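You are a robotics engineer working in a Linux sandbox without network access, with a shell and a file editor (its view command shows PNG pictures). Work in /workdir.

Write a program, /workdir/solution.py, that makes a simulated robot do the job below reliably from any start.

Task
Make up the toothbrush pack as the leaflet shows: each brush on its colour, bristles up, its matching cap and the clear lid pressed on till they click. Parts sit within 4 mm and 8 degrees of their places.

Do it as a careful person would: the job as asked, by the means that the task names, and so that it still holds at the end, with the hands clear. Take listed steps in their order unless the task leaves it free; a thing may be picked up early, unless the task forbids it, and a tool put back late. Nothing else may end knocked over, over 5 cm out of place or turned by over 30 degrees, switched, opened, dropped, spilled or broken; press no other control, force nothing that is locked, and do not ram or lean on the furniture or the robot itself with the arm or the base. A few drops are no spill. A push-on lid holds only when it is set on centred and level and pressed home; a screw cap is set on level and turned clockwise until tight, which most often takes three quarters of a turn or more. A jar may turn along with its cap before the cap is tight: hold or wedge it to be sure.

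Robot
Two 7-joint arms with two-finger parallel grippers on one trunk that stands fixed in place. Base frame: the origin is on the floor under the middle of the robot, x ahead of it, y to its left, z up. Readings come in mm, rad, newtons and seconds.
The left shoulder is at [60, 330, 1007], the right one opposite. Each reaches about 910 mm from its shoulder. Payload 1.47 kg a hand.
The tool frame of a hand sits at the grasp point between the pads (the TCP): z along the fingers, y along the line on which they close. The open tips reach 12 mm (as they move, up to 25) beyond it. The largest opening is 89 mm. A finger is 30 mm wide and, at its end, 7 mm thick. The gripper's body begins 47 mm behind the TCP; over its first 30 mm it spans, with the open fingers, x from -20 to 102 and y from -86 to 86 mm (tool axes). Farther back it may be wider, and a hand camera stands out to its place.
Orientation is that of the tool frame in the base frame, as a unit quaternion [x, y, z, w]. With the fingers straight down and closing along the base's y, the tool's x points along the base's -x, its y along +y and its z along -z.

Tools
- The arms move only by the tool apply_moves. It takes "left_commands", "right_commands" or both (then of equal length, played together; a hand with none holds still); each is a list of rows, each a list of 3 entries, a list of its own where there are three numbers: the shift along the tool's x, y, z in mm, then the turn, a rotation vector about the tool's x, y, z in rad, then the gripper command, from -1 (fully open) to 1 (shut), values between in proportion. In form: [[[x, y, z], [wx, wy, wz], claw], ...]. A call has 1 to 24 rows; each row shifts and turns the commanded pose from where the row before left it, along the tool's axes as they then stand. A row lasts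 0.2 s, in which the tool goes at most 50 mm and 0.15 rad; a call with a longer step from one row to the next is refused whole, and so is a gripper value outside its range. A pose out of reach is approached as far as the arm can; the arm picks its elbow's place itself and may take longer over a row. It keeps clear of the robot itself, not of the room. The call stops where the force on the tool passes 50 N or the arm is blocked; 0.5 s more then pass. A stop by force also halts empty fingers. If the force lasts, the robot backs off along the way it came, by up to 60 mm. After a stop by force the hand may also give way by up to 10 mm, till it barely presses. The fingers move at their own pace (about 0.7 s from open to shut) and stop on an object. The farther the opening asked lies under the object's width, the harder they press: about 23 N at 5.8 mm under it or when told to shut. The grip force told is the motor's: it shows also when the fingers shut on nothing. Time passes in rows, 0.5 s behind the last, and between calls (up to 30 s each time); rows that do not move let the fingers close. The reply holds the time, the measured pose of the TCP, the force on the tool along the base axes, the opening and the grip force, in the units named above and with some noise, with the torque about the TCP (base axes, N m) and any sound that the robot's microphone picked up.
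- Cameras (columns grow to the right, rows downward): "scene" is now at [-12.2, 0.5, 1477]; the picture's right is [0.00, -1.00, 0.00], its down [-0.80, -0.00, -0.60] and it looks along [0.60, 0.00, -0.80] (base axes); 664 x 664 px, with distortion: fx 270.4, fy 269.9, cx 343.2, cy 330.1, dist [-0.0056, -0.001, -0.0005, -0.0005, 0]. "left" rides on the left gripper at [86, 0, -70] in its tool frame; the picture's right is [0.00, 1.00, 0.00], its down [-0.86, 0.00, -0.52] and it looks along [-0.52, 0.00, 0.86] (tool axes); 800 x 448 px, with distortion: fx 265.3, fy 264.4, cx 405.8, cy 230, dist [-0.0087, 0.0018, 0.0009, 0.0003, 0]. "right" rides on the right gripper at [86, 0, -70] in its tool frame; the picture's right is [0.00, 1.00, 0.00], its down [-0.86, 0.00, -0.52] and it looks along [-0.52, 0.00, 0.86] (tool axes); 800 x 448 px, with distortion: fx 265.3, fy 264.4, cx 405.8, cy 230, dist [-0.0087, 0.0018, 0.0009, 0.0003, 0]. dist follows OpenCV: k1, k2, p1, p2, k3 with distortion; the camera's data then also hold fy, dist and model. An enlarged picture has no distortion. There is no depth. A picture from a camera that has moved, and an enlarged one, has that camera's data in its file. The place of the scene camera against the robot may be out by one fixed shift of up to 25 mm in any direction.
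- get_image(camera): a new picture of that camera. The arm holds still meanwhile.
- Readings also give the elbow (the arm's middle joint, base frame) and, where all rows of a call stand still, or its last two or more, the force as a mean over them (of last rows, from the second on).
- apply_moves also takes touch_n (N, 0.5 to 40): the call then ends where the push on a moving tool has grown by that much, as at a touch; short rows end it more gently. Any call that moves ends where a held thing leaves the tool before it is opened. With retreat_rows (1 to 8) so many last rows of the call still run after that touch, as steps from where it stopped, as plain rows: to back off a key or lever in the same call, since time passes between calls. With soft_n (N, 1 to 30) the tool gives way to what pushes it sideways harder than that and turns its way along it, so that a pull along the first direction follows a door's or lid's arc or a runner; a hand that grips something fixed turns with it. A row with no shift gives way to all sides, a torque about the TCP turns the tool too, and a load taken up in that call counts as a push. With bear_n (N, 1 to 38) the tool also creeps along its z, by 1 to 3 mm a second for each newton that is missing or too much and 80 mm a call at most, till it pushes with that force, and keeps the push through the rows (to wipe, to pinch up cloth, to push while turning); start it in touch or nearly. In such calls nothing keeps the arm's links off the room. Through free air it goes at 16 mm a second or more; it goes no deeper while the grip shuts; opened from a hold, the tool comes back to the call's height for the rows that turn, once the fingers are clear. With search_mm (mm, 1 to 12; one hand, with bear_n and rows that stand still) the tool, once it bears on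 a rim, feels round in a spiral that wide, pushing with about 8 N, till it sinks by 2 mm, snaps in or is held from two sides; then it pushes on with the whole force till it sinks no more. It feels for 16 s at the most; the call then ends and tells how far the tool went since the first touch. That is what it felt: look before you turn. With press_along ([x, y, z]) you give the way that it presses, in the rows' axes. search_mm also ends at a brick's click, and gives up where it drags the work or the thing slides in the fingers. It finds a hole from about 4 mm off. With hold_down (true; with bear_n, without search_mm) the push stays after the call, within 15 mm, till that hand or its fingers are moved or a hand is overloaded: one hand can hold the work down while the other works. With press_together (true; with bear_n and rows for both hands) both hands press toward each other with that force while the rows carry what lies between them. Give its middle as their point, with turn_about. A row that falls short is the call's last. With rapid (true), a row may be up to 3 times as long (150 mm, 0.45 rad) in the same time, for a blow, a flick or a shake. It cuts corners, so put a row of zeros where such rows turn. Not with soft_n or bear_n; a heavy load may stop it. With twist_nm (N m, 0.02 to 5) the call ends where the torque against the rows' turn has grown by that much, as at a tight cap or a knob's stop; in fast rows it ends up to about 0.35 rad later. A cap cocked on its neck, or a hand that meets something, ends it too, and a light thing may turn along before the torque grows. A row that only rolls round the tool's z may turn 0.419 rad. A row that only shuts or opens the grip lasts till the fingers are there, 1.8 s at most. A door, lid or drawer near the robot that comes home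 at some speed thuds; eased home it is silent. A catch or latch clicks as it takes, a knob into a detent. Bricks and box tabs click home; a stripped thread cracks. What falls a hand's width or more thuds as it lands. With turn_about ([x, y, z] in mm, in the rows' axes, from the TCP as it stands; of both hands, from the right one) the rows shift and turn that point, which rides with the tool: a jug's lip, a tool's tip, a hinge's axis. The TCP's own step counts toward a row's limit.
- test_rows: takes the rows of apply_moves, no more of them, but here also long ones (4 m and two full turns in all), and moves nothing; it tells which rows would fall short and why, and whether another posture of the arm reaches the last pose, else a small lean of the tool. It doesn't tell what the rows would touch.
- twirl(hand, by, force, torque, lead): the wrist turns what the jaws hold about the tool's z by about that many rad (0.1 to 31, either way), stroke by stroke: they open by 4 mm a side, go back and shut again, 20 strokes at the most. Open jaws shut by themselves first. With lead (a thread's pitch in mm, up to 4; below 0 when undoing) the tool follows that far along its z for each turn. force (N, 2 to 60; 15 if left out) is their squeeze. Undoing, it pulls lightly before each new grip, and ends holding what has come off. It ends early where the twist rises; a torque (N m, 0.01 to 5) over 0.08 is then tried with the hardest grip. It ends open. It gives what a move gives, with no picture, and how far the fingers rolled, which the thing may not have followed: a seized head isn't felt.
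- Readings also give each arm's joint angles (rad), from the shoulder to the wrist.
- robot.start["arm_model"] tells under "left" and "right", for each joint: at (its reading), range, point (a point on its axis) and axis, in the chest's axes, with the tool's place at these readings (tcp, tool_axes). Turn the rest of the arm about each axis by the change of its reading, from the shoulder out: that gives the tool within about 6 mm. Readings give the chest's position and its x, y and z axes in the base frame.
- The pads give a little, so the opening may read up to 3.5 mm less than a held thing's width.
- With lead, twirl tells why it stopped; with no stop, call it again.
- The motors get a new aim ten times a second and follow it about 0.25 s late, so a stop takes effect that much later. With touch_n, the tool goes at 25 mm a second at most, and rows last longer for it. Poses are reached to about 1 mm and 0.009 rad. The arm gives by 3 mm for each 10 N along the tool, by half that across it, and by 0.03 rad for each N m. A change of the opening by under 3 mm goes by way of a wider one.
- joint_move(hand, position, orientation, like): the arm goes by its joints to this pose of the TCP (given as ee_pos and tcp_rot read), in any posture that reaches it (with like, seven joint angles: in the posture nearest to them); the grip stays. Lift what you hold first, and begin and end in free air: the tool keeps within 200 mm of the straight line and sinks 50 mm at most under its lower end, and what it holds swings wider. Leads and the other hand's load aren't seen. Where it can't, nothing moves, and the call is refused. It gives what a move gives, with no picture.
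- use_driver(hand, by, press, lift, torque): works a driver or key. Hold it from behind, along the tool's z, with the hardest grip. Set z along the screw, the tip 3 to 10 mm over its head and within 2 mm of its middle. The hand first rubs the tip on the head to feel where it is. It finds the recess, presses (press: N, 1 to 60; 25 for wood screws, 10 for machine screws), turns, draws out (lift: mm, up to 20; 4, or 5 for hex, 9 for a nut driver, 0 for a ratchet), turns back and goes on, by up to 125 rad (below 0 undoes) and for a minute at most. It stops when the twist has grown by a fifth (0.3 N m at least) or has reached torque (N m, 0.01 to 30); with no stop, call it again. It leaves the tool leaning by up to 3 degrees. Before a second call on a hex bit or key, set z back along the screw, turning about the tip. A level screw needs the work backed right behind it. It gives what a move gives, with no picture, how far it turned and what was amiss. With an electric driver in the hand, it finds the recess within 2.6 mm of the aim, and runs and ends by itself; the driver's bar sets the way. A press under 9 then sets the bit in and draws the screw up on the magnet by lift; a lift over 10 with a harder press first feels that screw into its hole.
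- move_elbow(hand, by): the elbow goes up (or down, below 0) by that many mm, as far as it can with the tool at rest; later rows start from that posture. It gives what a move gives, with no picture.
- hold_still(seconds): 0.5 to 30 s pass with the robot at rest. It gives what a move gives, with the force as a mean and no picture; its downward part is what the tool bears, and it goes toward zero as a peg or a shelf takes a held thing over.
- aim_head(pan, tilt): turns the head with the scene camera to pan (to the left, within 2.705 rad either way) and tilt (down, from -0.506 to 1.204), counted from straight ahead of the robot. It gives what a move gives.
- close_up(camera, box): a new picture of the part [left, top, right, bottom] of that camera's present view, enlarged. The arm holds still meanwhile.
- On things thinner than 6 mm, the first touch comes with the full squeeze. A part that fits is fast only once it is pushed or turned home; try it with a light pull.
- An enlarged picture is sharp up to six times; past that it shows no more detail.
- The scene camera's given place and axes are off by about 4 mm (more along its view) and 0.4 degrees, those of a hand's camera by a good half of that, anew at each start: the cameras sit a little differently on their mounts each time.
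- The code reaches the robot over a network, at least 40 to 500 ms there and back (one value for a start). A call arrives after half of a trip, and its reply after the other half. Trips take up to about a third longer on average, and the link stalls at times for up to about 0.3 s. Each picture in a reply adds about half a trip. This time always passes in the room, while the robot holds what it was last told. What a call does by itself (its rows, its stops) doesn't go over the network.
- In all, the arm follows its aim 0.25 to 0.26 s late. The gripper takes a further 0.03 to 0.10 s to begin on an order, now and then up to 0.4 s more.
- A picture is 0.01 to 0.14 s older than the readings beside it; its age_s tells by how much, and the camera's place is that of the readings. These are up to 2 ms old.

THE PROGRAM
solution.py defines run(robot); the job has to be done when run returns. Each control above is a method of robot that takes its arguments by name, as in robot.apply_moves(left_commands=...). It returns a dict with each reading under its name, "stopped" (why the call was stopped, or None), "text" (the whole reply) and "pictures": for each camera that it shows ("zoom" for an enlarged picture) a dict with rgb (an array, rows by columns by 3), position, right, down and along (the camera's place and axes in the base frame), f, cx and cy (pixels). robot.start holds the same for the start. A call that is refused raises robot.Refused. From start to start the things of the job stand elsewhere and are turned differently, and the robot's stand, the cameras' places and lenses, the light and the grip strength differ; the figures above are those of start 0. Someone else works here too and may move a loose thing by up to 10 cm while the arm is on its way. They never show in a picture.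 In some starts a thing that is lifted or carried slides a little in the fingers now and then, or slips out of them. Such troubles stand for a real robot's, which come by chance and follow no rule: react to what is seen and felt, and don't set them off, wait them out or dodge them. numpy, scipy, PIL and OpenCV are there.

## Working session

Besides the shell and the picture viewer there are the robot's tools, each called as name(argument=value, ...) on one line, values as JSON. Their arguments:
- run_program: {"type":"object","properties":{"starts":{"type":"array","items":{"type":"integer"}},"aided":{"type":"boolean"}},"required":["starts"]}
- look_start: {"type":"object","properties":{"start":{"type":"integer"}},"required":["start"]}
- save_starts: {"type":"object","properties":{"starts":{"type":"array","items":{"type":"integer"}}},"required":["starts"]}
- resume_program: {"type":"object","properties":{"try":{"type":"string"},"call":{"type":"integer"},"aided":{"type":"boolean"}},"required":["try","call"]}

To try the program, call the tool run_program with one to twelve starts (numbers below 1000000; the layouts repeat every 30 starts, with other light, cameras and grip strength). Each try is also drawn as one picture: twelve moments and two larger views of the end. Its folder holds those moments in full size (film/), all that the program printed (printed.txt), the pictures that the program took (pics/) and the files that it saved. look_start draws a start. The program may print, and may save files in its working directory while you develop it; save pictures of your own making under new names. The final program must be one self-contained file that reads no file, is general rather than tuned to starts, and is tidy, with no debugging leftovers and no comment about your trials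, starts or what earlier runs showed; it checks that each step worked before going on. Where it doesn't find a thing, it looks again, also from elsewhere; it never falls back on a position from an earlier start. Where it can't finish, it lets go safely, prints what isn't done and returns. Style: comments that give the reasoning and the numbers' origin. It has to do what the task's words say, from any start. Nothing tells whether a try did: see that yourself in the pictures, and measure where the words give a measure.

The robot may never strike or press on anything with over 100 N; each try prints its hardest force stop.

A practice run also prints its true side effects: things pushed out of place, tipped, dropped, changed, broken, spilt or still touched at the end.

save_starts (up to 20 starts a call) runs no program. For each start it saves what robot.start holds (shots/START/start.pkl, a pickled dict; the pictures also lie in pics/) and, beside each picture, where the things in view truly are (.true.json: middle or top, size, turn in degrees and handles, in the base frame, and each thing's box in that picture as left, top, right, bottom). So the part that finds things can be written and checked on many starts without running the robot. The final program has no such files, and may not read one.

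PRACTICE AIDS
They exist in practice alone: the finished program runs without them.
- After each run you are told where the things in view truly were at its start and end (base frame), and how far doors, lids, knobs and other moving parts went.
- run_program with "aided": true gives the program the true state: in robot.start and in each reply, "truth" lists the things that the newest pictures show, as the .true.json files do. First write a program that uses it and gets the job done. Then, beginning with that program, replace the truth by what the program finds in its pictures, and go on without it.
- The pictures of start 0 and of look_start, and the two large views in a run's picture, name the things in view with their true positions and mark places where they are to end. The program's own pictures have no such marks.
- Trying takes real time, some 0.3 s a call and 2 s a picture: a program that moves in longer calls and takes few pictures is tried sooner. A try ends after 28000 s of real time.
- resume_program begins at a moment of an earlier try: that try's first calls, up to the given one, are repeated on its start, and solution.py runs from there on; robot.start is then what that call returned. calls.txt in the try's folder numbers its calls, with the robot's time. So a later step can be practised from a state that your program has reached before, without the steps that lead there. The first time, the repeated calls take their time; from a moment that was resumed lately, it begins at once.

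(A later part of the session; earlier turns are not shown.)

```bash
cd /workdir; cat runs/008*/printed.txt | cut -c1-220 | head -42
```

```text
dict_keys(['stopped', 'text', 'clock', 'left_ee_pos', 'left_tcp_rot', 'left_ft_force', 'left_mean force', 'left_wrist_torque', 'left_finger_gap', 'left_grip_force', 'left_joint angles', 'left_elbow', 'right_ee_pos', 'rig
green 0.0 [-0.14  0.08  0.2   0.   -0.01  0.11] 0.9416666666666667
gap 16.8 [ 0.26  0.08 -0.31]
 gripped [-0.36 -0.06  0.81 -0.03  0.22  0.  ] 0.967741935483871
hold [ 7.73  0.63 -0.43] [-1.96  1.54  8.52] [ 0.39  0.79 -0.04  1.48  0.44  0.79  1.69] []
 base [ 1.87  1.4   0.17  0.    0.01 -0.24] 0.7375
 held [-1.87  0.12  2.27  0.26 -0.67  0.04] 0.78125
  dx 41 [41.3   0.06 -0.39  0.1  -0.01 -0.  ] [-0.01  0.02  0.06] []
  dx 38 [38.2   0.1  -0.2   0.1  -0.01 -0.  ] [ 0.07  0.07 -0.23] []
  dx 36 [37.4   0.14  1.    0.1  -0.01 -0.  ] [ 0.48 -0.06  0.11] []
  dx 34 [34.98 -0.25  0.2   0.1  -0.01 -0.  ] [-0.01 -0.28 -0.08] []
  dx 32 [33.09 -0.06  0.6   0.1  -0.01 -0.  ] [-0.25 -0.27 -0.13] []
  dx 30 [30.09  0.07  0.8   0.1  -0.01 -0.  ] [0.   0.08 0.12] []
  dx 28 [28.09 -0.04  1.1   0.1  -0.01 -0.  ] [0.23 0.12 0.12] []
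  dx 25 [25.03  1.11  0.4   0.1  -0.01 -0.  ] [-0.19 -0.23  0.02] []
  dx 20 [20.98  0.09  0.8   0.1  -0.01 -0.  ] [-0.16 -0.19 -0.19] []
  dx 15 [15.55 -0.56  0.8   0.1  -0.01 -0.  ] [ 0.12 -0.07  0.33] []
  dx 10 [10.46 -0.23  0.    0.1  -0.01 -0.  ] [-0.07  0.05 -0.43] []
  dx 7 [ 7.17  0.02  0.1   0.1  -0.01 -0.  ] [ 0.09 -0.03  0.13] []
  dx 5 [ 4.87  0.13 -0.3   0.1  -0.01 -0.  ] [ 0.13  0.55 -0.08] []
  dx 3 [ 2.86  0.02 -0.1   0.1  -0.01 -0.  ] [-0.02  0.16 -0.22] []
  dx 2 [ 2.05 -0.14  0.2   0.1  -0.01 -0.  ] [-0.18 -0.04 -0.21] []
  dx 1 [ 0.58  0.43  0.5   0.1  -0.01 -0.  ] [ 0.2   0.29 -0.03] []
  dx 0 [-0.43  0.37  0.9   0.1  -0.01 -0.  ] [ 0.09 -0.3  -0.09] []
  dx -1 [-1.43  0.22 -0.    0.1  -0.01 -0.  ] [ 0.11  0.07 -0.43] []
  dx -2 [-1.33  0.31  0.1   0.1  -0.01 -0.  ] [-0.01  0.15  0.02] []
  dx -3 [-2.71  0.78  0.5   0.1  -0.01 -0.  ] [ 0.2  -0.17  0.05] []
  dx -4 [-3.94  0.13 -0.1   0.1  -0.01 -0.  ] [-0.07  0.32 -0.15] []
  dx -5 [-4.84  0.27  0.5   0.1  -0.01 -0.  ] [-0.16  0.19  0.19] []
  dx -6 [-5.94  0.12 -0.3   0.1  -0.01 -0.  ] [-0.06 -0.06 -0.15] []
  dx -7 [-6.95 -0.03 -0.    0.1  -0.01 -0.  ] [0.03 0.1  0.07] []
  dx -8 [-7.77 -0.39  0.3   0.1  -0.01 -0.  ] [ 0.31  0.12 -0.37] []
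  dx -9 [-8.66 -0.25  0.5   0.1  -0.01 -0.  ] [ 0.08 -0.24 -0.07] []
  dx -10 [-9.88 -0.5   0.8   0.1  -0.01 -0.  ] [-0.12  0.02 -0.17] []
 base [ 1.05  0.79 -0.19  0.    0.02 -0.34] 0.825
blue 0.0 [ 0.08  0.04  0.27 -0.   -0.01  0.26] 0.8583333333333333
gap 17.0 [ 0.03 -0.13  0.02]
 gripped [-1.08  0.51  0.76 -0.01  0.22 -0.01] 0.967741935483871
hold [-1.04 -0.69  0.17] [-3.45  1.43 13.08] [ 0.44  0.61 -0.02  1.78  0.47  0.67  1.67] []
 base [ 1.86  2.51 -0.24  0.    0.01 -0.17] 0.55625
 held [-1.07  0.3   0.95 -0.07 -0.03  0.01] 0.9032258064516129
  dx 41 [41.44 -0.45 -0.52  0.14  0.04  0.4 ] [0.03 0.2  0.13] []
```

```bash
cd /workdir && ls dev runs runs/008_start2 && cat dev/a_geo.py dev/b_view.py
```

```text
dev:
a_geo.py
b_view.py
c_model.py
cal21R.npy
col.py
d_hand.py
dbg.py
e1.py
e2.py
kin.py
ld.py
lib0.py
m1.py
m2.py
m2b.py
m3.py
m4.py
mk.sh
mont.py
t.py
t1.py
tools.py

runs:
003_start8
004_start21
005_start21
006_start2
007_start2
008_start2

runs/008_start2:
001_cap.jpg
001_cap.pkl
002_capgrip.jpg
002_capgrip.pkl
003_capready.jpg
003_capready.pkl
004_capreadyz.jpg
004_capreadyz.pkl
005_ins.jpg
005_ins.pkl
006_ins.jpg
006_ins.pkl
007_ins.jpg
007_ins.pkl
008_capon.jpg
008_capon.pkl
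009_cap.jpg
009_cap.pkl
010_capgrip.jpg
010_capgrip.pkl
011_capready.jpg
011_capready.pkl
012_capreadyz.jpg
012_capreadyz.pkl
013_ins.jpg
013_ins.pkl
014_ins.jpg
014_ins.pkl
015_ins.jpg
015_ins.pkl
016_capon.jpg
016_capon.pkl
calls.txt
film
film.png
pics
printed.txt
solution.py
import cv2
import numpy as np
from scipy.ndimage import map_coordinates, uniform_filter1d
from scipy.spatial.transform import Rotation

# ---------------------------------------------------------------- geometry (mm, rad)

X, Y, Z = np.eye(3)


def turn(vector):
    return Rotation.from_rotvec(vector).as_matrix()


def turn_vector(matrix):
    return Rotation.from_matrix(matrix).as_rotvec()


def wrap(angle):
    return (angle + np.pi) % (2 * np.pi) - np.pi


def unit(vectors):
    return vectors / np.maximum(np.linalg.norm(vectors, axis=-1, keepdims=True), 1e-9)


class Pose:
    """A rigid frame. `a @ b` chains two frames, `a(points)` carries points out of frame a."""

    def __init__(self, p=(0, 0, 0), R=None):
        self.p = np.array(p, float)
        self.R = np.eye(3) if R is None else np.array(R, float)

    @staticmethod
    def flat(p, yaw):
        return Pose(p, turn(yaw * Z))

    def __matmul__(self, other):
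        return Pose(self(other.p), self.R @ other.R)

    def __call__(self, points):
        return np.asarray(points, float) @ self.R.T + self.p

    def inv(self):
        return Pose(-self.p @ self.R, self.R.T)

    def shifted(self, shift):
        """Moved along the outer frame's axes."""
        return Pose(self.p + shift, self.R)

    def nudged(self, six):
        """Shifted along and turned about its own axes."""
        return self @ Pose(six[:3], turn(six[3:]))

    def six(self):
        return np.r_[self.p, turn_vector(self.R)]

    def distance(self, other):
        """(mm, rad) between two frames."""
        six = (self.inv() @ other).six()
        return np.linalg.norm(six[:3]), np.linalg.norm(six[3:])

    @property
    def yaw(self):
        return np.arctan2(self.R[1, 0], self.R[0, 0])


def grid(xs, ys, zs):
    return np.stack(np.meshgrid(xs, ys, zs, indexing="ij"), -1).reshape(-1, 3).astype(float)


def corners(half_sizes):
    return grid(*[(-h, h) for h in half_sizes])


# ---------------------------------------------------------------- pictures

# Middle hue and its half range in degrees, and the least saturation. Wood has a hue near
# orange but stays under a saturation of 0.62; the trays are bluish but stay under 0.35.
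COLOURS = {"orange": (21, 14, 0.68), "green": (132, 32, 0.40),
           "pink": (338, 26, 0.27), "blue": (222, 16, 0.50)}


class View:
    """A picture with its camera. `mount` corrects how the camera sits on the hand; `blocks` are
    the corners of convex bodies, the gripper's parts, that hide what lies behind them."""

    def __init__(self, picture, mount=None, blocks=()):
        self.rgb = np.ascontiguousarray(picture["rgb"])
        axes = np.array([picture["right"], picture["down"], picture["along"]], float).T
        self.told = Pose(picture["position"], Rotation.from_matrix(axes).as_matrix())
        self.camera = self.told if mount is None else self.told.nudged(mount)
        self.f = np.array([picture["f"], picture.get("fy") or picture["f"]], float)
        self.centre = np.array([picture["cx"], picture["cy"]], float)
        self.size = np.array(self.rgb.shape[1::-1])
        self.smooth = cv2.GaussianBlur(self.rgb.astype(np.float32), (0, 0), 0.7)
        self.hue, self.sat, self.val = cv2.split(cv2.cvtColor(self.smooth, cv2.COLOR_RGB2HSV))
        self.blocks = blocks
        self.masks = {}

    def project(self, points, camera=None):
        """Pixels of base-frame points. Lens distortion is left out: enlarged pictures have
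        none, and in whole ones, used for coarse finding alone, it is under 3 px."""
        local = (camera or self.camera).inv()(points)
        return local[..., :2] / np.maximum(local[..., 2:], 1.0) * self.f + self.centre

    def hit(self, pixels, height):
        """Where the rays through these pixels meet the level plane at that height."""
        flat = (np.asarray(pixels, float) - self.centre) / self.f
        rays = np.concatenate([flat, np.ones_like(flat[..., :1])], -1) @ self.camera.R.T
        return self.camera.p + rays * (height - self.camera.p[2]) / np.minimum(rays[..., 2:], -1e-3)

    def shows(self, pixels, margin=1):
        return ((pixels >= margin) & (pixels <= self.size - 1 - margin)).all(-1)

    def mask(self, name):
        """1 where the picture has that colour, else 0."""
        if name not in self.masks:
            hue, sat, val = self.hue, self.sat, self.val
            if name in COLOURS:
                middle, spread, least = COLOURS[name]
                mask = (abs((hue - middle + 180) % 360 - 180) < spread) & (sat > least) & (sat * val > 14)
            elif name == "vivid":
                mask = sum(self.mask(colour) for colour in COLOURS) > 0
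            elif name == "pale":        # the base's cream, a brush's white ribs and bristles
                mask = (sat < 0.45) & (val > 0.38 * np.percentile(val[::4, ::4], 98)) & (self.mask("vivid") == 0)
            elif name == "finger":
                mask = np.zeros(val.shape, np.uint8)
                for block in self.blocks:
                    cv2.fillConvexPoly(mask, cv2.convexHull(self.project(block).clip(-9999, 9999).astype(np.int32)), 1)
            else:                       # "warm": the wooden table, and the base too
                mask = (hue > 18) & (hue < 80) & (sat > 0.12) & (val > 40) & (self.mask("vivid") == 0)
            self.masks[name] = mask.astype(np.float32)
        return self.masks[name]

    @staticmethod
    def sample(image, pixels):
        return map_coordinates(image, [pixels[..., 1], pixels[..., 0]], order=1, mode="nearest")

    def share(self, name, points):
        """The share of these points that has that colour, of those that are in sight."""
        pixels = self.project(points)
        seen = self.shows(pixels) & (self.sample(self.mask("finger"), pixels) < 0.5)
        return float(self.sample(self.mask(name), pixels)[seen].mean()) if seen.any() else 0.0
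```

```bash
cd /workdir && cat dev/c_model.py
```

```text
# ---------------------------------------------------------------- the parts
# All sizes were measured on enlarged hand-camera pictures. A shape's edges(eye) lists, for an
# eye given in the shape's own frame, groups of (points, outward directions, tangents, the
# colour inside, the colour outside or None for any other).

class Base:
    """The pack's base. Origin: the middle of its printed floor; x runs toward the brush heads."""
    HALF = np.array([107.0, 73.0])
    FLOOR = 4.0                                   # printed floor over the table
    RIM = 5.5                                     # the rim's top over the floor
    SEAT = 9.3                                    # a brush lies this high over the floor
    TEETH = 16.4                                  # top of the clips and of the tail wall
    RIBS = (-72.0, 5.8)                           # x of the two rows of clips
    TAIL_WALL = -97.0
    LANES = 31.0 * np.array([-1.5, -0.5, 0.5, 1.5])
    PATCH_X, PATCH_HALF = 67.3, np.array([30.75, 12.5])

    def __init__(self, order):
        self.order = list(order)                  # the lanes' colours, along y

    def lane(self, colour):
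        return self.LANES[self.order.index(colour)]

    def edges(self, eye):
        a, b = self.PATCH_HALF                    # the corners are rounded over 6 mm
        sides = grid(np.linspace(6 - a, a - 6, 12), (-b, b), [0])
        ends = grid((-a, a), np.linspace(6 - b, b - 6, 8), [0])
        outward = np.vstack([np.sign(sides * Y), np.sign(ends * X)])
        return [(np.vstack([sides, ends]) + [self.PATCH_X, y, 0], outward, np.cross(Z, outward), colour, "pale")
                for colour, y in zip(self.order, self.LANES)]


class Brush:
    """Origin: halfway along it, in the middle of the handle; x toward the head, z the bristles' way."""
    HALF_LENGTH, HALF_WIDTH, HALF_HEIGHT = 92.5, 6.0, 5.0
    # x, half width, half height and the height of the middle of its cross sections
    SECTIONS = np.array([[-92.5, 3.0, 2.6, 0], [-88.5, 5.4, 4.6, 0], [-72, 5.9, 5.0, 0], [16, 6.0, 5.0, 0],
                         [42, 3.1, 2.8, 0], [57, 3.0, 2.6, 0], [66, 5.5, 2.5, -1.5], [87, 5.5, 2.5, -1.5],
                         [92.5, 3.2, 2.0, -1.5]])
    STRIPES, STRIPE_HALF = 1.5 + 3.85 * np.arange(-3, 4), 0.8      # the white ribs on its back
    TUFTS = grid(np.linspace(68, 89, 8), (-3.1, 0, 3.1), [11.0])   # the bristles' tips

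    def __init__(self, colour):
        self.colour = colour

    def rings(self, xs):
        angle = np.linspace(0, 2 * np.pi, 48, endpoint=False)
        # The sections are rounded rectangles: superellipses of the third power.
        c, s = (np.sign(v) * abs(v) ** (2 / 3) for v in (np.cos(angle), np.sin(angle)))
        w, h, m = (np.interp(xs, self.SECTIONS[:, 0], column)[:, None] for column in self.SECTIONS.T[1:])
        return np.stack([xs[:, None] + 0 * c, w * c, m + h * s], -1)

    def edges(self, eye):
        xs = np.arange(-91.0, 65, 2.0)            # farther on the bristles hide the outline
        rays = self.rings(xs) - eye
        across = unit(np.cross(X, -eye))
        bearing = (rays @ across) / (rays @ unit(-eye * (Y + Z)))
        groups = []
        for side in (-1, 1):
            line = self.rings(xs)[np.arange(len(xs)), (side * bearing).argmax(1)]
            groups.append((line, np.tile(side * across, (len(xs), 1)), np.gradient(line, axis=0), self.colour, None))
        tail = self.rings(np.array([-self.HALF_LENGTH]))[0]
        rays = tail - eye
        last = tail[(rays[:, 0] / (rays @ unit(-eye * (Y + Z)))).argmin()]
        tail = last - (last @ across) * across + np.outer(np.linspace(-1, 1, 5), across)
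        groups.append((tail, np.tile(-X, (5, 1)), np.tile(across, (5, 1)), self.colour, None))
        return groups


class Box:
    """A box with rounded edges, about its middle."""

    def __init__(self, half, radius, colour):
        self.half, self.colour = np.array(half, float), colour
        ball = unit(grid(*[np.linspace(0, 1, 4)] * 3)[1:])
        self.cloud = np.vstack([(self.half - radius + radius * ball) * sign for sign in corners((1, 1, 1))])

    def outline(self, eye):
        """The corners of its outline as seen from the eye, in turn."""
        ahead = unit(-eye)
        u = unit(np.cross(ahead, np.eye(3)[abs(ahead).argmin()]))
        rays = self.cloud - eye
        flat = np.c_[rays @ u, rays @ np.cross(ahead, u)] / (rays @ ahead)[:, None]
        return self.cloud[cv2.convexHull(1000 * flat.astype(np.float32), returnPoints=False)[:, 0]]

    def edges(self, eye):
        ring = self.outline(eye)
        points, tangents = [], []
        for a, b in zip(ring, np.roll(ring, -1, 0)):
            count = int(np.linalg.norm(b - a) / (self.half.max() / 18))
            if count >= 4:                        # the straight sides alone
                points.append(a + np.outer((np.arange(count) + 0.5) / count, b - a))
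                tangents.append(np.tile(unit(b - a), (count, 1)))
        points, tangents = np.vstack(points), np.vstack(tangents)
        outward = unit(np.cross(tangents, points - eye))
        outward *= np.sign((outward * points).sum(1))[:, None]
        return [(points, outward, tangents, self.colour, None)]


class Cap(Box):
    """x runs from its open mouth to its closed end, as it sits on a brush; z is its 20 mm side."""
    HALF = np.array([18.0, 8.0, 10.0])

    def __init__(self, colour):
        super().__init__(self.HALF, 2.0, colour)


# ---------------------------------------------------------------- fitting shapes to pictures

def find_edges(view, pose, shape, reach):
    """Looks up to `reach` mm to both sides of the shape's outline for its edges in the picture.
    Gives the shape's points, the pixels found, the edges' normals and how many points were in sight."""
    found, in_sight = [], 0
    for points, outward, tangents, inside, outside in shape.edges(pose.inv()(view.camera.p)):
        pixels = view.project(pose(points))
        along = unit(view.project(pose(points + 0.2 * unit(tangents))) - pixels)
        normals = np.c_[-along[:, 1], along[:, 0]]
        step = ((view.project(pose(points + 0.2 * outward)) - pixels) * normals).sum(1)
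        normals *= np.sign(step)[:, None]
        px_per_mm = np.median(abs(step)) / 0.2
        side = int(np.clip(px_per_mm, 2, 8))      # each side of an edge is judged over about 1 mm
        half = int(np.ceil(reach * px_per_mm)) + side + 3
        offsets = np.arange(-half, half + 1.0)
        lines = pixels[:, None] + offsets[None, :, None] * normals[:, None]
        fingers = view.sample(view.mask("finger"), lines)
        seen = view.shows(pixels, side + 3) & (fingers[:, half - side:half + side + 1].mean(1) < 0.4)
        in_sight += seen.sum()

        def mean(profile, shift):
            return np.roll(uniform_filter1d(profile, side, axis=1, mode="nearest"), shift, 1)

        colours = np.stack([view.sample(view.smooth[..., c], lines) for c in range(3)], -1)
        slope = np.linalg.norm(np.gradient(colours, axis=1), axis=-1)
        own = view.sample(view.mask(inside), lines)
        other = view.sample(view.mask(outside), lines) if outside else (1 - own) * (1 - fingers)
        score = mean(own, side // 2 + 1) * mean(other, -(side // 2 + 1)) * view.shows(lines, side + 2)
        score[:, :side + 2] = score[:, -side - 2:] = 0
        best = (score * (1 - 0.3 * abs(offsets) / half)).argmax(1)
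        rows = np.arange(len(points))
        good = seen & (score[rows, best] > 0.55)
        # The masks' border shifts with shading; the steepest change of colour next to it doesn't.
        peak = (slope * (abs(offsets - offsets[best][:, None]) <= 3)).argmax(1)
        weight = np.maximum(slope - 0.5 * slope[rows, peak][:, None], 0) * (abs(offsets - offsets[peak][:, None]) <= 3)
        at = (weight * offsets).sum(1) / np.maximum(weight.sum(1), 1e-9)
        found.append(np.c_[points, pixels + at[:, None] * normals, normals][good])
    found = np.vstack(found)
    return found[:, :3], found[:, 3:5], found[:, 5:], in_sight


def edge_misses(view, pose, edges, camera=None):
    """How far, in mm across the line of sight, the shape's points lie from the edges found."""
    points, pixels, normals, _ = edges
    camera = camera or view.camera
    placed = pose(points)
    depth = (placed - camera.p) @ camera.R[:, 2]
    return ((view.project(placed, camera) - pixels) * normals).sum(1) * depth / view.f[0]


def robust_solve(misses, values, spreads, tolerance, rounds=3):
    """Gauss-Newton on misses(values), with a prior of these spreads about zero. Misses of
    more than the tolerance count less and less (Cauchy weights)."""
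    spreads = np.asarray(spreads, float)
    for _ in range(rounds):
        now = misses(values)
        slopes = np.stack([(misses(values + 1e-4 * e) - now) / 1e-4 for e in np.eye(len(values))], 1)
        weights = 1 / (tolerance ** 2 + now ** 2) / 4     # neighbouring points err alike
        values = values - np.linalg.solve(slopes.T @ (slopes * weights[:, None]) + np.diag(spreads ** -2),
                                          slopes.T @ (weights * now) + values / spreads ** 2)
    return values


def fit(shape, guess, views, spreads, reach=4.0):
    """Fits the shape's pose to the views. `spreads` tell how unsure the guess is along and about
    its own axes. Gives the pose and the share of the outline in sight that lies on edges."""
    six = np.zeros(6)
    while True:
        edges = [find_edges(view, guess.nudged(six), shape, reach) for view in views]
        if sum(len(e[0]) for e in edges) < 12:
            return guess, 0.0

        def misses(values):
            pose = guess.nudged(values)
            return np.concatenate([edge_misses(view, pose, e) for view, e in zip(views, edges)])

        six = robust_solve(misses, six, spreads, max(0.15, reach / 4))
        if reach < 0.7:
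            return guess.nudged(six), (abs(misses(six)) < 0.5).sum() / sum(e[3] for e in edges)
        reach *= 0.6


def calibrate(base, guess, views):
    """Finds how a hand's camera really sits, from views of the resting base out of several
    directions. Gives the mount's correction, the base's pose and each view's middle miss in mm."""
    # The mount is told to about 2 mm and 0.22 degrees; the base lies level; each reading
    # of the camera's place has a noise of its own of about 0.1 mm.
    spreads = [2, 2, 3] + [0.004] * 3 + [10, 10, 10, 0.002, 0.002, 0.1] + [0.12] * 3 * len(views)
    values = np.zeros(len(spreads))

    def cameras(values):
        return [view.told.nudged(values[:6]).shifted(noise) for view, noise in zip(views, values[12:].reshape(-1, 3))]

    def each(values):
        pose = guess.nudged(values[6:12])
        return [edge_misses(view, pose, e, camera) for view, e, camera in zip(views, edges, cameras(values))]

    # Each view is first fitted by itself, so that its edges are the right ones.
    edges = [find_edges(view, fit(base, guess, [view], [6, 6, 6, 0.01, 0.01, 0.05], 6)[0], base, 0.8) for view in views]
    for tolerance in (2, 0.5, 0.15):
        values = robust_solve(lambda v: np.concatenate(each(v)), values, spreads, tolerance)
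    values[12:] = 0
    errors = [np.median(abs(m)) if len(m) > 40 else np.inf for m in each(values)]
    return values[:6], guess.nudged(values[6:12]), errors
```

```bash
cd /workdir && cat dev/d_hand.py dev/dbg.py dev/e2.py dev/ld.py dev/mk.sh dev/mont.py
```

```text
# ---------------------------------------------------------------- the hands

OPEN = 89.0                        # the largest opening
TIP = 24.5                         # the finger tips beyond the TCP at the small openings used here
FINGER_HALF = 15.0                 # half a finger's width
CAMERA = np.array([86.0, 0, -70])  # the hand camera in the tool frame
SIGHT = np.array([-0.52, 0, 0.86])  # the way it looks
# From the arm model: the wrist joint lies 247 mm behind the TCP and 76 mm off the tool's axis,
# and 649 mm from the shoulder when the arm is straight.
WRIST_BACK, WRIST_OFF, STRAIGHT = 247.0, 76.0, 649.0


class Trouble(Exception):
    """A step did not go as planned; the caller looks again and retries."""


def fingers_down(point, heading=0.0, pitch=0.0, roll=0.0):
    """The tool with the middle of its finger tips at the point and its camera's side toward the
    heading. A pitch above 0 leans the wrist away from that side, a roll leans it sideways."""
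    R = turn(heading * Z) @ turn(roll * X) @ np.diag([1.0, -1, -1]) @ turn(pitch * Y)
    return Pose(point - TIP * R[:, 2], R)


def heading_of(tool):
    return np.arctan2(tool.R[0, 1], -tool.R[1, 1])


def gripper_blocks(gap):
    """The gripper as boxes in the tool frame: each finger's tip, shank and link, and the body."""
    tip, y = 25 - 13 * (gap / OPEN) ** 2, gap / 2
    boxes = [grid((-15.5, 15.5), (y, y + 7.5), (tip, tip - 40)), grid((-15.5, 15.5), (y + 2, y + 15), (tip - 17, tip - 45)),
             np.vstack([grid((-19, 19), (y + 3, y + 21), [tip - 38]), grid((-19, 19), (y, y + 23), [tip - 50]),
                        grid((-19, 19), (10, 52), [-47])])]
    return [box * [1, side, 1] for box in boxes for side in (-1, 1)] + [grid((-38, 38), (-50, 50), (-47, -80))]


class Hand:
    def __init__(self, robot, side):
        self.robot, self.side = robot, side
        self.sign = 1 if side == "left" else -1
        chest = Pose(robot.start["chest position"], np.transpose(robot.start["chest axes"]))
        self.shoulder = chest(robot.start["arm_model"][side]["point"][0])
        self.mount = None
        self.read(robot.start)
        self.aim = self.pose           # rows count from the commanded pose, so it is kept book of
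        self.claw = 1 - 2 * self.gap / OPEN

    def read(self, reply):
        def get(name):
            return reply[f"{self.side}_{name}"]
        self.pose = Pose(get("ee_pos"), Rotation.from_quat(get("tcp_rot")).as_matrix())
        self.gap, self.joints = get("finger_gap"), np.array(get("joint angles"))
        self.force = np.array(reply.get(f"{self.side}_mean force", get("ft_force")))
        self.text = reply["text"]
        return reply

    def stretch(self, tool):
        """How far the wrist joint is from the shoulder with the tool there."""
        local = tool.R.T @ (tool.p - self.shoulder) - WRIST_BACK * Z
        return np.hypot(np.hypot(local[0], local[1]) - WRIST_OFF, local[2])

    def twist(self, tool):
        """About where the last joint stands with the tool there: 0 with the camera on the side
        away from the shoulder. It can't pass +-3.05."""
        local = tool.R.T @ (tool.p - self.shoulder) - WRIST_BACK * Z
        return np.arctan2(local[1], local[0])

    def reaches(self, tool, spare=8.0):
        return self.stretch(tool) < STRAIGHT - spare and abs(self.twist(tool)) < 2.8

    def send(self, poses, **options):
        """One row for each pose. Gives why the rows were stopped, or None."""
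        for first in range(0, len(poses), 24):
            rows = []
            for pose in poses[first:first + 24]:
                step = (self.aim.inv() @ pose).six()
                rows.append([step[:3].tolist(), step[3:].tolist(), float(np.clip(self.claw, -1, 1))])
                self.aim = pose
            reply = self.read(self.robot.apply_moves(**{f"{self.side}_commands": rows}, **options))
            why = reply["stopped"] or ("out of reach" if "out of reach" in self.text else None)
            if why or "bear_n" in options:
                self.aim = self.pose
            if why:
                return why
        return None

    def path(self, start, goal, step, pivot=TIP * Z):
        """Poses that take the pivot along a straight line, by at most `step` mm a row, easing in
        and out. The tool turns the way round that keeps the last joint off its stop."""
        swing = wrap(heading_of(goal) - heading_of(start))
        swing += 2 * np.pi * np.round((self.twist(goal) - self.twist(start) - swing) / (2 * np.pi))
        rest = turn_vector((turn(swing * Z) @ start.R).T @ goal.R)
        a, b = start(pivot), goal(pivot)
        angle = abs(swing) + np.linalg.norm(rest)
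        length = np.linalg.norm(b - a) + angle * np.linalg.norm(pivot)
        count = int(np.ceil(1.3 * max(length / step, angle / min(0.14, step / 100), 0.1)))
        poses = []
        for t in np.arange(1, count + 1) / count:
            t -= 0.28 * np.sin(2 * np.pi * t) / (2 * np.pi)
            R = turn(t * swing * Z) @ start.R @ turn(t * rest)
            poses.append(Pose(a + t * (b - a) - R @ pivot, R))
        return poses

    def try_move(self, *goals, step=45.0, **options):
        poses = [self.aim]
        for goal in goals:
            poses += self.path(poses[-1], goal, step)
        # The arm lags; three more rows let it come to rest before a reading or a picture.
        return self.send(poses[1:] + [goal] * (0 if options else 3), **options)

    def move(self, *goals, **options):
        why = self.try_move(*goals, **options)
        if why:
            raise Trouble(f"the {self.side} hand was stopped: {why}")

    def swing_to(self, goal):
        """Goes by the joints, into the plain posture with the elbow up."""
        away = goal.p - self.shoulder
        like = [-self.sign * np.arctan2(away[1], away[0]), 0.3, 0, 1.8, 0, 1.2, self.sign * self.twist(goal)]
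        self.read(self.robot.joint_move(hand=self.side, position=goal.p.tolist(), like=[float(q) for q in like],
                                        orientation=Rotation.from_matrix(goal.R).as_quat().tolist()))
        self.aim = goal

    def settle(self, goal, within=0.25):
        """Poses are reached to about 1 mm only, so what the readings show is added to the aim."""
        for _ in range(4):
            shift, angle = self.pose.distance(goal)
            if shift < within and angle < within / 100 or shift > 10:
                break
            self.send([self.aim @ self.pose.inv() @ goal] * 2)
        self.aim = goal

    def open_to(self, gap):
        self.claw = 1 - 2 * gap / OPEN
        self.send([self.aim])

    def rest(self, seconds=0.5):
        self.read(self.robot.hold_still(seconds=seconds))

    def viewpoint(self, target, distance, heading, pitch):
        """The tool pose that has the target in the camera's clear part, above the fingers."""
        R = fingers_down(np.zeros(3), heading, pitch).R
        return Pose(target - R @ (CAMERA + distance * turn(0.3 * Y) @ SIGHT), R)

    def look(self, points=None):
        """A picture from this hand: whole, or enlarged round the points."""
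        blocks = [self.pose(block) for block in gripper_blocks(self.gap)]
        if points is None:
            return View(self.robot.get_image(camera=self.side)["pictures"][self.side], self.mount, blocks)
        lens = self.robot.start["pictures"][self.side]
        size = np.array(lens["rgb"].shape[1::-1], float)
        local = (self.pose.inv()(points) - CAMERA) @ np.c_[Y, np.cross(SIGHT, Y), SIGHT]
        pixels = np.clip(local[:, :2] / np.maximum(local[:, 2:], 1) * lens["f"] + [lens["cx"], lens["cy"]], 0, size)
        # The box has the picture's own shape; past six times there is no more detail.
        half = size / 2 * np.clip((np.ptp(pixels, axis=0) / size).max(), 1 / 6, 1)
        middle = np.clip((pixels.min(0) + pixels.max(0)) / 2, half, size - half)
        box = np.round(np.r_[middle - half, middle + half]).astype(int).tolist()
        return View(self.robot.close_up(camera=self.side, box=box)["pictures"]["zoom"], self.mount, blocks)


import pickle, time
np.set_printoptions(precision=2, suppress=True, linewidth=170)
_N = [0]
def keep(view, name, **extra):
    _N[0] += 1
    pickle.dump(dict(jpg=cv2.imencode('.png', view.rgb[..., ::-1])[1], told=(view.told.p, view.told.R), cam=(view.camera.p, view.camera.R), f=view.f, c=view.centre, blocks=view.blocks, **extra), open(f'{_N[0]:03d}_{name}.pkl', 'wb'))
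    cv2.imwrite(f'{_N[0]:03d}_{name}.jpg', view.rgb[..., ::-1])
def six(p): return p.six() * [1, 1, 1, 57.3, 57.3, 57.3]
def extra_lines(text): return [l for l in text.split('\n') if not l.startswith(('left_', 'right_', 'chest', 'head pan', 'clock')) and 'allow a turn' not in l]

def truth(robot, name):
    t = {t['name']: t for t in robot.start['truth']}[name]
    return np.array(t['centre']), np.radians(t['yaw'])

def lean(hand, make):
    for roll in np.arange(0, 0.4, 0.02):
        for s in (1, -1):
            if hand.reaches(make(s * roll)): return s * roll

def calib(hand, base, bp):
    h = -np.pi / 2 * hand.sign
    views = []
    for dist, dh, pitch in ((300, 0, 0.3), (170, 0, 0.3), (220, -1.2 * hand.sign, -0.1), (220, 1.3 * hand.sign, 0.1)):
        t = hand.viewpoint(bp([67, 0, 0]), dist, h + dh, pitch)
        print(hand.side, 'view', t.p, hand.stretch(t), hand.twist(t))
        if not hand.reaches(t): continue
        hand.move(t); e0 = six(t.inv() @ hand.pose); hand.rest(); print('  err', e0, six(t.inv() @ hand.pose), hand.joints)
        views.append(hand.look(bp(corners((45, 72, 0)) + [67, 0, 0]))); keep(views[-1], 'cal' + hand.side)
    hand.mount, p, e = calibrate(base, bp, views)
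    print(hand.mount * [1,1,1,57,57,57], p.p, np.degrees(p.yaw), e)
    return p


def touch_floor(hand, bp):
    h = -np.pi / 2 * hand.sign
    hand.claw = 1
    at = bp([-33, 0, 0])
    hand.move(fingers_down(at + 40 * Z, h), fingers_down(at + 8 * Z, h), step=25)
    hand.send([hand.aim] * 6, bear_n=3); print('floor', hand.pose.p, hand.force, extra_lines(hand.text))
    hand.move(fingers_down(at + 60 * Z, h))

def run(robot):
    print(robot.start.keys())
    st = pickle.load(open('/workdir/shots/2/start.pkl', 'rb'))
    for k in ('pictures', 'arm_model'):
        if not robot.start.get(k): robot.start[k] = st[k]
    L, R = Hand(robot, 'left'), Hand(robot, 'right')
    park = lambda h: fingers_down(np.array([430, 380 * h.sign, 950]), -np.pi / 2 * h.sign)
    R.mount = np.array([-0.0039, 1.5087, -3.375, 0.000229, -0.00162, -0.00095])
    base = Base(['blue', 'pink', 'green', 'orange'])
    bR = Pose.flat([645.3, -27, 743.95], -1.5207)
    for colour, x in (('green', 658), ('blue', 708)):
        cap = Cap(colour); g = Pose.flat([x, -217, 754], -np.pi / 2)
        roll = lean(R, lambda r: fingers_down(g([6, 0, -5]), g.yaw + np.pi, 0.2, r))
        gr = fingers_down(g([6, 0, -5]), g.yaw + np.pi, 0.2, roll)
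        R.claw = 1 - 70 / OPEN
        R.move(gr.nudged([0, 0, -60, 0, 0, 0])); v = R.look(g(corners((25, 15, 15)))); keep(v, 'cap')
        g2, s = fit(cap, g, [v], [5, 5, .3, .002, .002, .1], 5); print(colour, roll, six(g.inv() @ g2), s); g = g2
        gr = fingers_down(g([6, 0, -5]), g.yaw + np.pi, 0.2, roll)
        R.move(gr, step=20); R.settle(gr, 0.5); held = R.pose.inv() @ g
        R.open_to(0); print('gap', R.gap, R.force)
        v = R.look(g(corners((25, 15, 15)))); keep(v, 'capgrip', tool=(R.pose.p, R.pose.R))
        q, s = fit(cap, R.pose @ held, [v], [3, 3, 3, .01, .03, .01], 3); print(' gripped', six(held.inv() @ R.pose.inv() @ q), s)
        R.move(gr.shifted(30 * Z), step=15)
        y = base.lane(colour)
        on = bR @ Pose([92 + 2 - 18, y, 17.7])
        R.move(on.nudged([50, 0, 25, 0, 0, 0]) @ held.inv(), step=25)
        # hold
        at = bR([-72, y, 19])
        L.claw = 1
        L.move(fingers_down(at + 50 * Z, bR.yaw + np.pi, -0.3), fingers_down(at + 10 * Z, bR.yaw + np.pi, -0.3))
        L.send([L.aim] * 6, bear_n=15, hold_down=True, press_along=(L.aim.R.T @ -Z).tolist()); print('hold', L.pose(TIP * Z) - at, L.force, L.joints, extra_lines(L.text))
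        R.move(on.nudged([44, 0, 0, 0, 0, 0]) @ held.inv(), step=15)
        v = R.look(bR(corners((55, 70, 0)) + [85, 0, 0])); keep(v, 'capready', tool=(R.pose.p, R.pose.R))
        b2, s = fit(base, bR, [v], [3, 3, 1, .002, .002, .03], 3); print(' base', six(bR.inv() @ b2), s); bR = b2
        v = R.look((R.pose @ held)(corners((25, 15, 15)))); keep(v, 'capreadyz', tool=(R.pose.p, R.pose.R))
        q, s = fit(cap, R.pose @ held, [v], [3, 3, 3, .01, .03, .01], 3); print(' held', six(held.inv() @ R.pose.inv() @ q), s)
        on = bR @ Pose([92 + 2 - 18, y, 17.7])
        bias = np.zeros(3)
        for dx in (41, 38, 36, 34, 32, 30, 28, 25, 20, 15, 10, 7, 5, 3, 2, 1, 0, -1, -2, -3, -4, -5, -6, -7, -8, -9, -10):
            R.send([on.nudged(np.r_[np.array([dx, 0, 0]) + bias, 0, 0, 0]) @ held.inv()] * 3)
            e = six(on.inv() @ R.pose @ held)
            if dx > 33: bias[1:] -= 0.6 * e[1:3]
            print('  dx', dx, e, on.R.T @ R.force, extra_lines(R.text))
            if dx in (32, 20, 0): keep(R.look(bR(corners((55, 50, 0)) + [85, y, 0])), 'ins', tool=(R.pose.p, R.pose.R))
            if np.linalg.norm(R.force) > 16 or 'click' in R.text: break
        R.aim = R.pose
        R.open_to(24); R.move(R.aim.shifted(70 * Z + bR.R[:, 0] * 30), step=25)
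        L.aim = L.pose; L.move(L.aim.shifted(60 * Z))
        v = R.look(bR(corners((60, 70, 0)) + [60, 0, 10])); keep(v, 'capon')
        b2, s = fit(base, bR, [v], [3, 3, 1, .002, .002, .03], 3); print(' base', six(bR.inv() @ b2), s); bR = b2

import pickle, glob, sys, time
from PIL import Image
np.set_printoptions(precision=2, suppress=True, linewidth=170)
def six(p): return p.six() * [1, 1, 1, 57.3, 57.3, 57.3]
def ld(pattern, mount='kept'):
    f = sorted(glob.glob(pattern))[0]; d = pickle.load(open(f, 'rb'))
    R = d['told'][1]
    v = View(dict(rgb=cv2.imdecode(d['jpg'], 1)[..., ::-1], position=d['told'][0], right=R[:, 0], down=R[:, 1], along=R[:, 2], f=d['f'][0], fy=d['f'][1], cx=d['c'][0], cy=d['c'][1]), None if isinstance(mount, str) else mount)
    if isinstance(mount, str): v.camera = Pose(*d['cam'])
    v.blocks = d.get('blocks', ()); v.d = d; v.name = f
    if 'tool' in d: v.tool = Pose(*d['tool'])
    return v
def draw(v, items, reach=1.0):
    im = v.rgb.copy()
    for shape, pose in items:
        for g in shape.edges(pose.inv()(v.camera.p)):
            for u in v.project(pose(g[0])): cv2.circle(im, tuple(np.round(u * 16).astype(int).tolist()), 20, (255, 255, 255), -1, cv2.LINE_AA, 4)
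        for u in find_edges(v, pose, shape, reach)[1]: cv2.circle(im, tuple(np.round(u * 16).astype(int).tolist()), 14, (0, 0, 0), -1, cv2.LINE_AA, 4)
    cv2.putText(im, v.name[-34:], (3, 12), 0, 0.45, (255, 255, 0), 1)
    return im
def sheet(ims, cols=2, name='m1.png', width=1600):
    h = max(i.shape[0] for i in ims); w = max(i.shape[1] for i in ims)
    W = Image.new('RGB', (w * cols, h * ((len(ims) + cols - 1) // cols)))
    for n, i in enumerate(ims): W.paste(Image.fromarray(i), (n % cols * w, n // cols * h))
    if W.width > width: W = W.resize((width, W.height * width // W.width), Image.LANCZOS)
    W.save(name)
#!/bin/bash
# offline test: core + loader + test script
cd /workdir; cat dev/a_geo.py dev/b_view.py dev/c_model.py dev/d_hand.py $(ls dev/e_find.py dev/f_job.py 2>/dev/null) dev/ld.py $1 > dev/t.py; shift; python3 dev/t.py "$@"
import sys
from PIL import Image, ImageDraw
out, cols = sys.argv[1], int(sys.argv[2]); fs = sys.argv[3:]
ims = [Image.open(f).convert('RGB') for f in fs]
w = max(i.width for i in ims); h = max(i.height for i in ims)
W = Image.new('RGB', (w * cols, h * ((len(ims) + cols - 1) // cols)))
for n, (i, f) in enumerate(zip(ims, fs)):
    ImageDraw.Draw(i).text((3, 3), f.split('/')[-1], fill=(255, 255, 0))
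    W.paste(i, ((n % cols) * w, (n // cols) * h))
if W.width > 1600: W = W.resize((1600, W.height * 1600 // W.width), Image.LANCZOS)
W.save(out)
```

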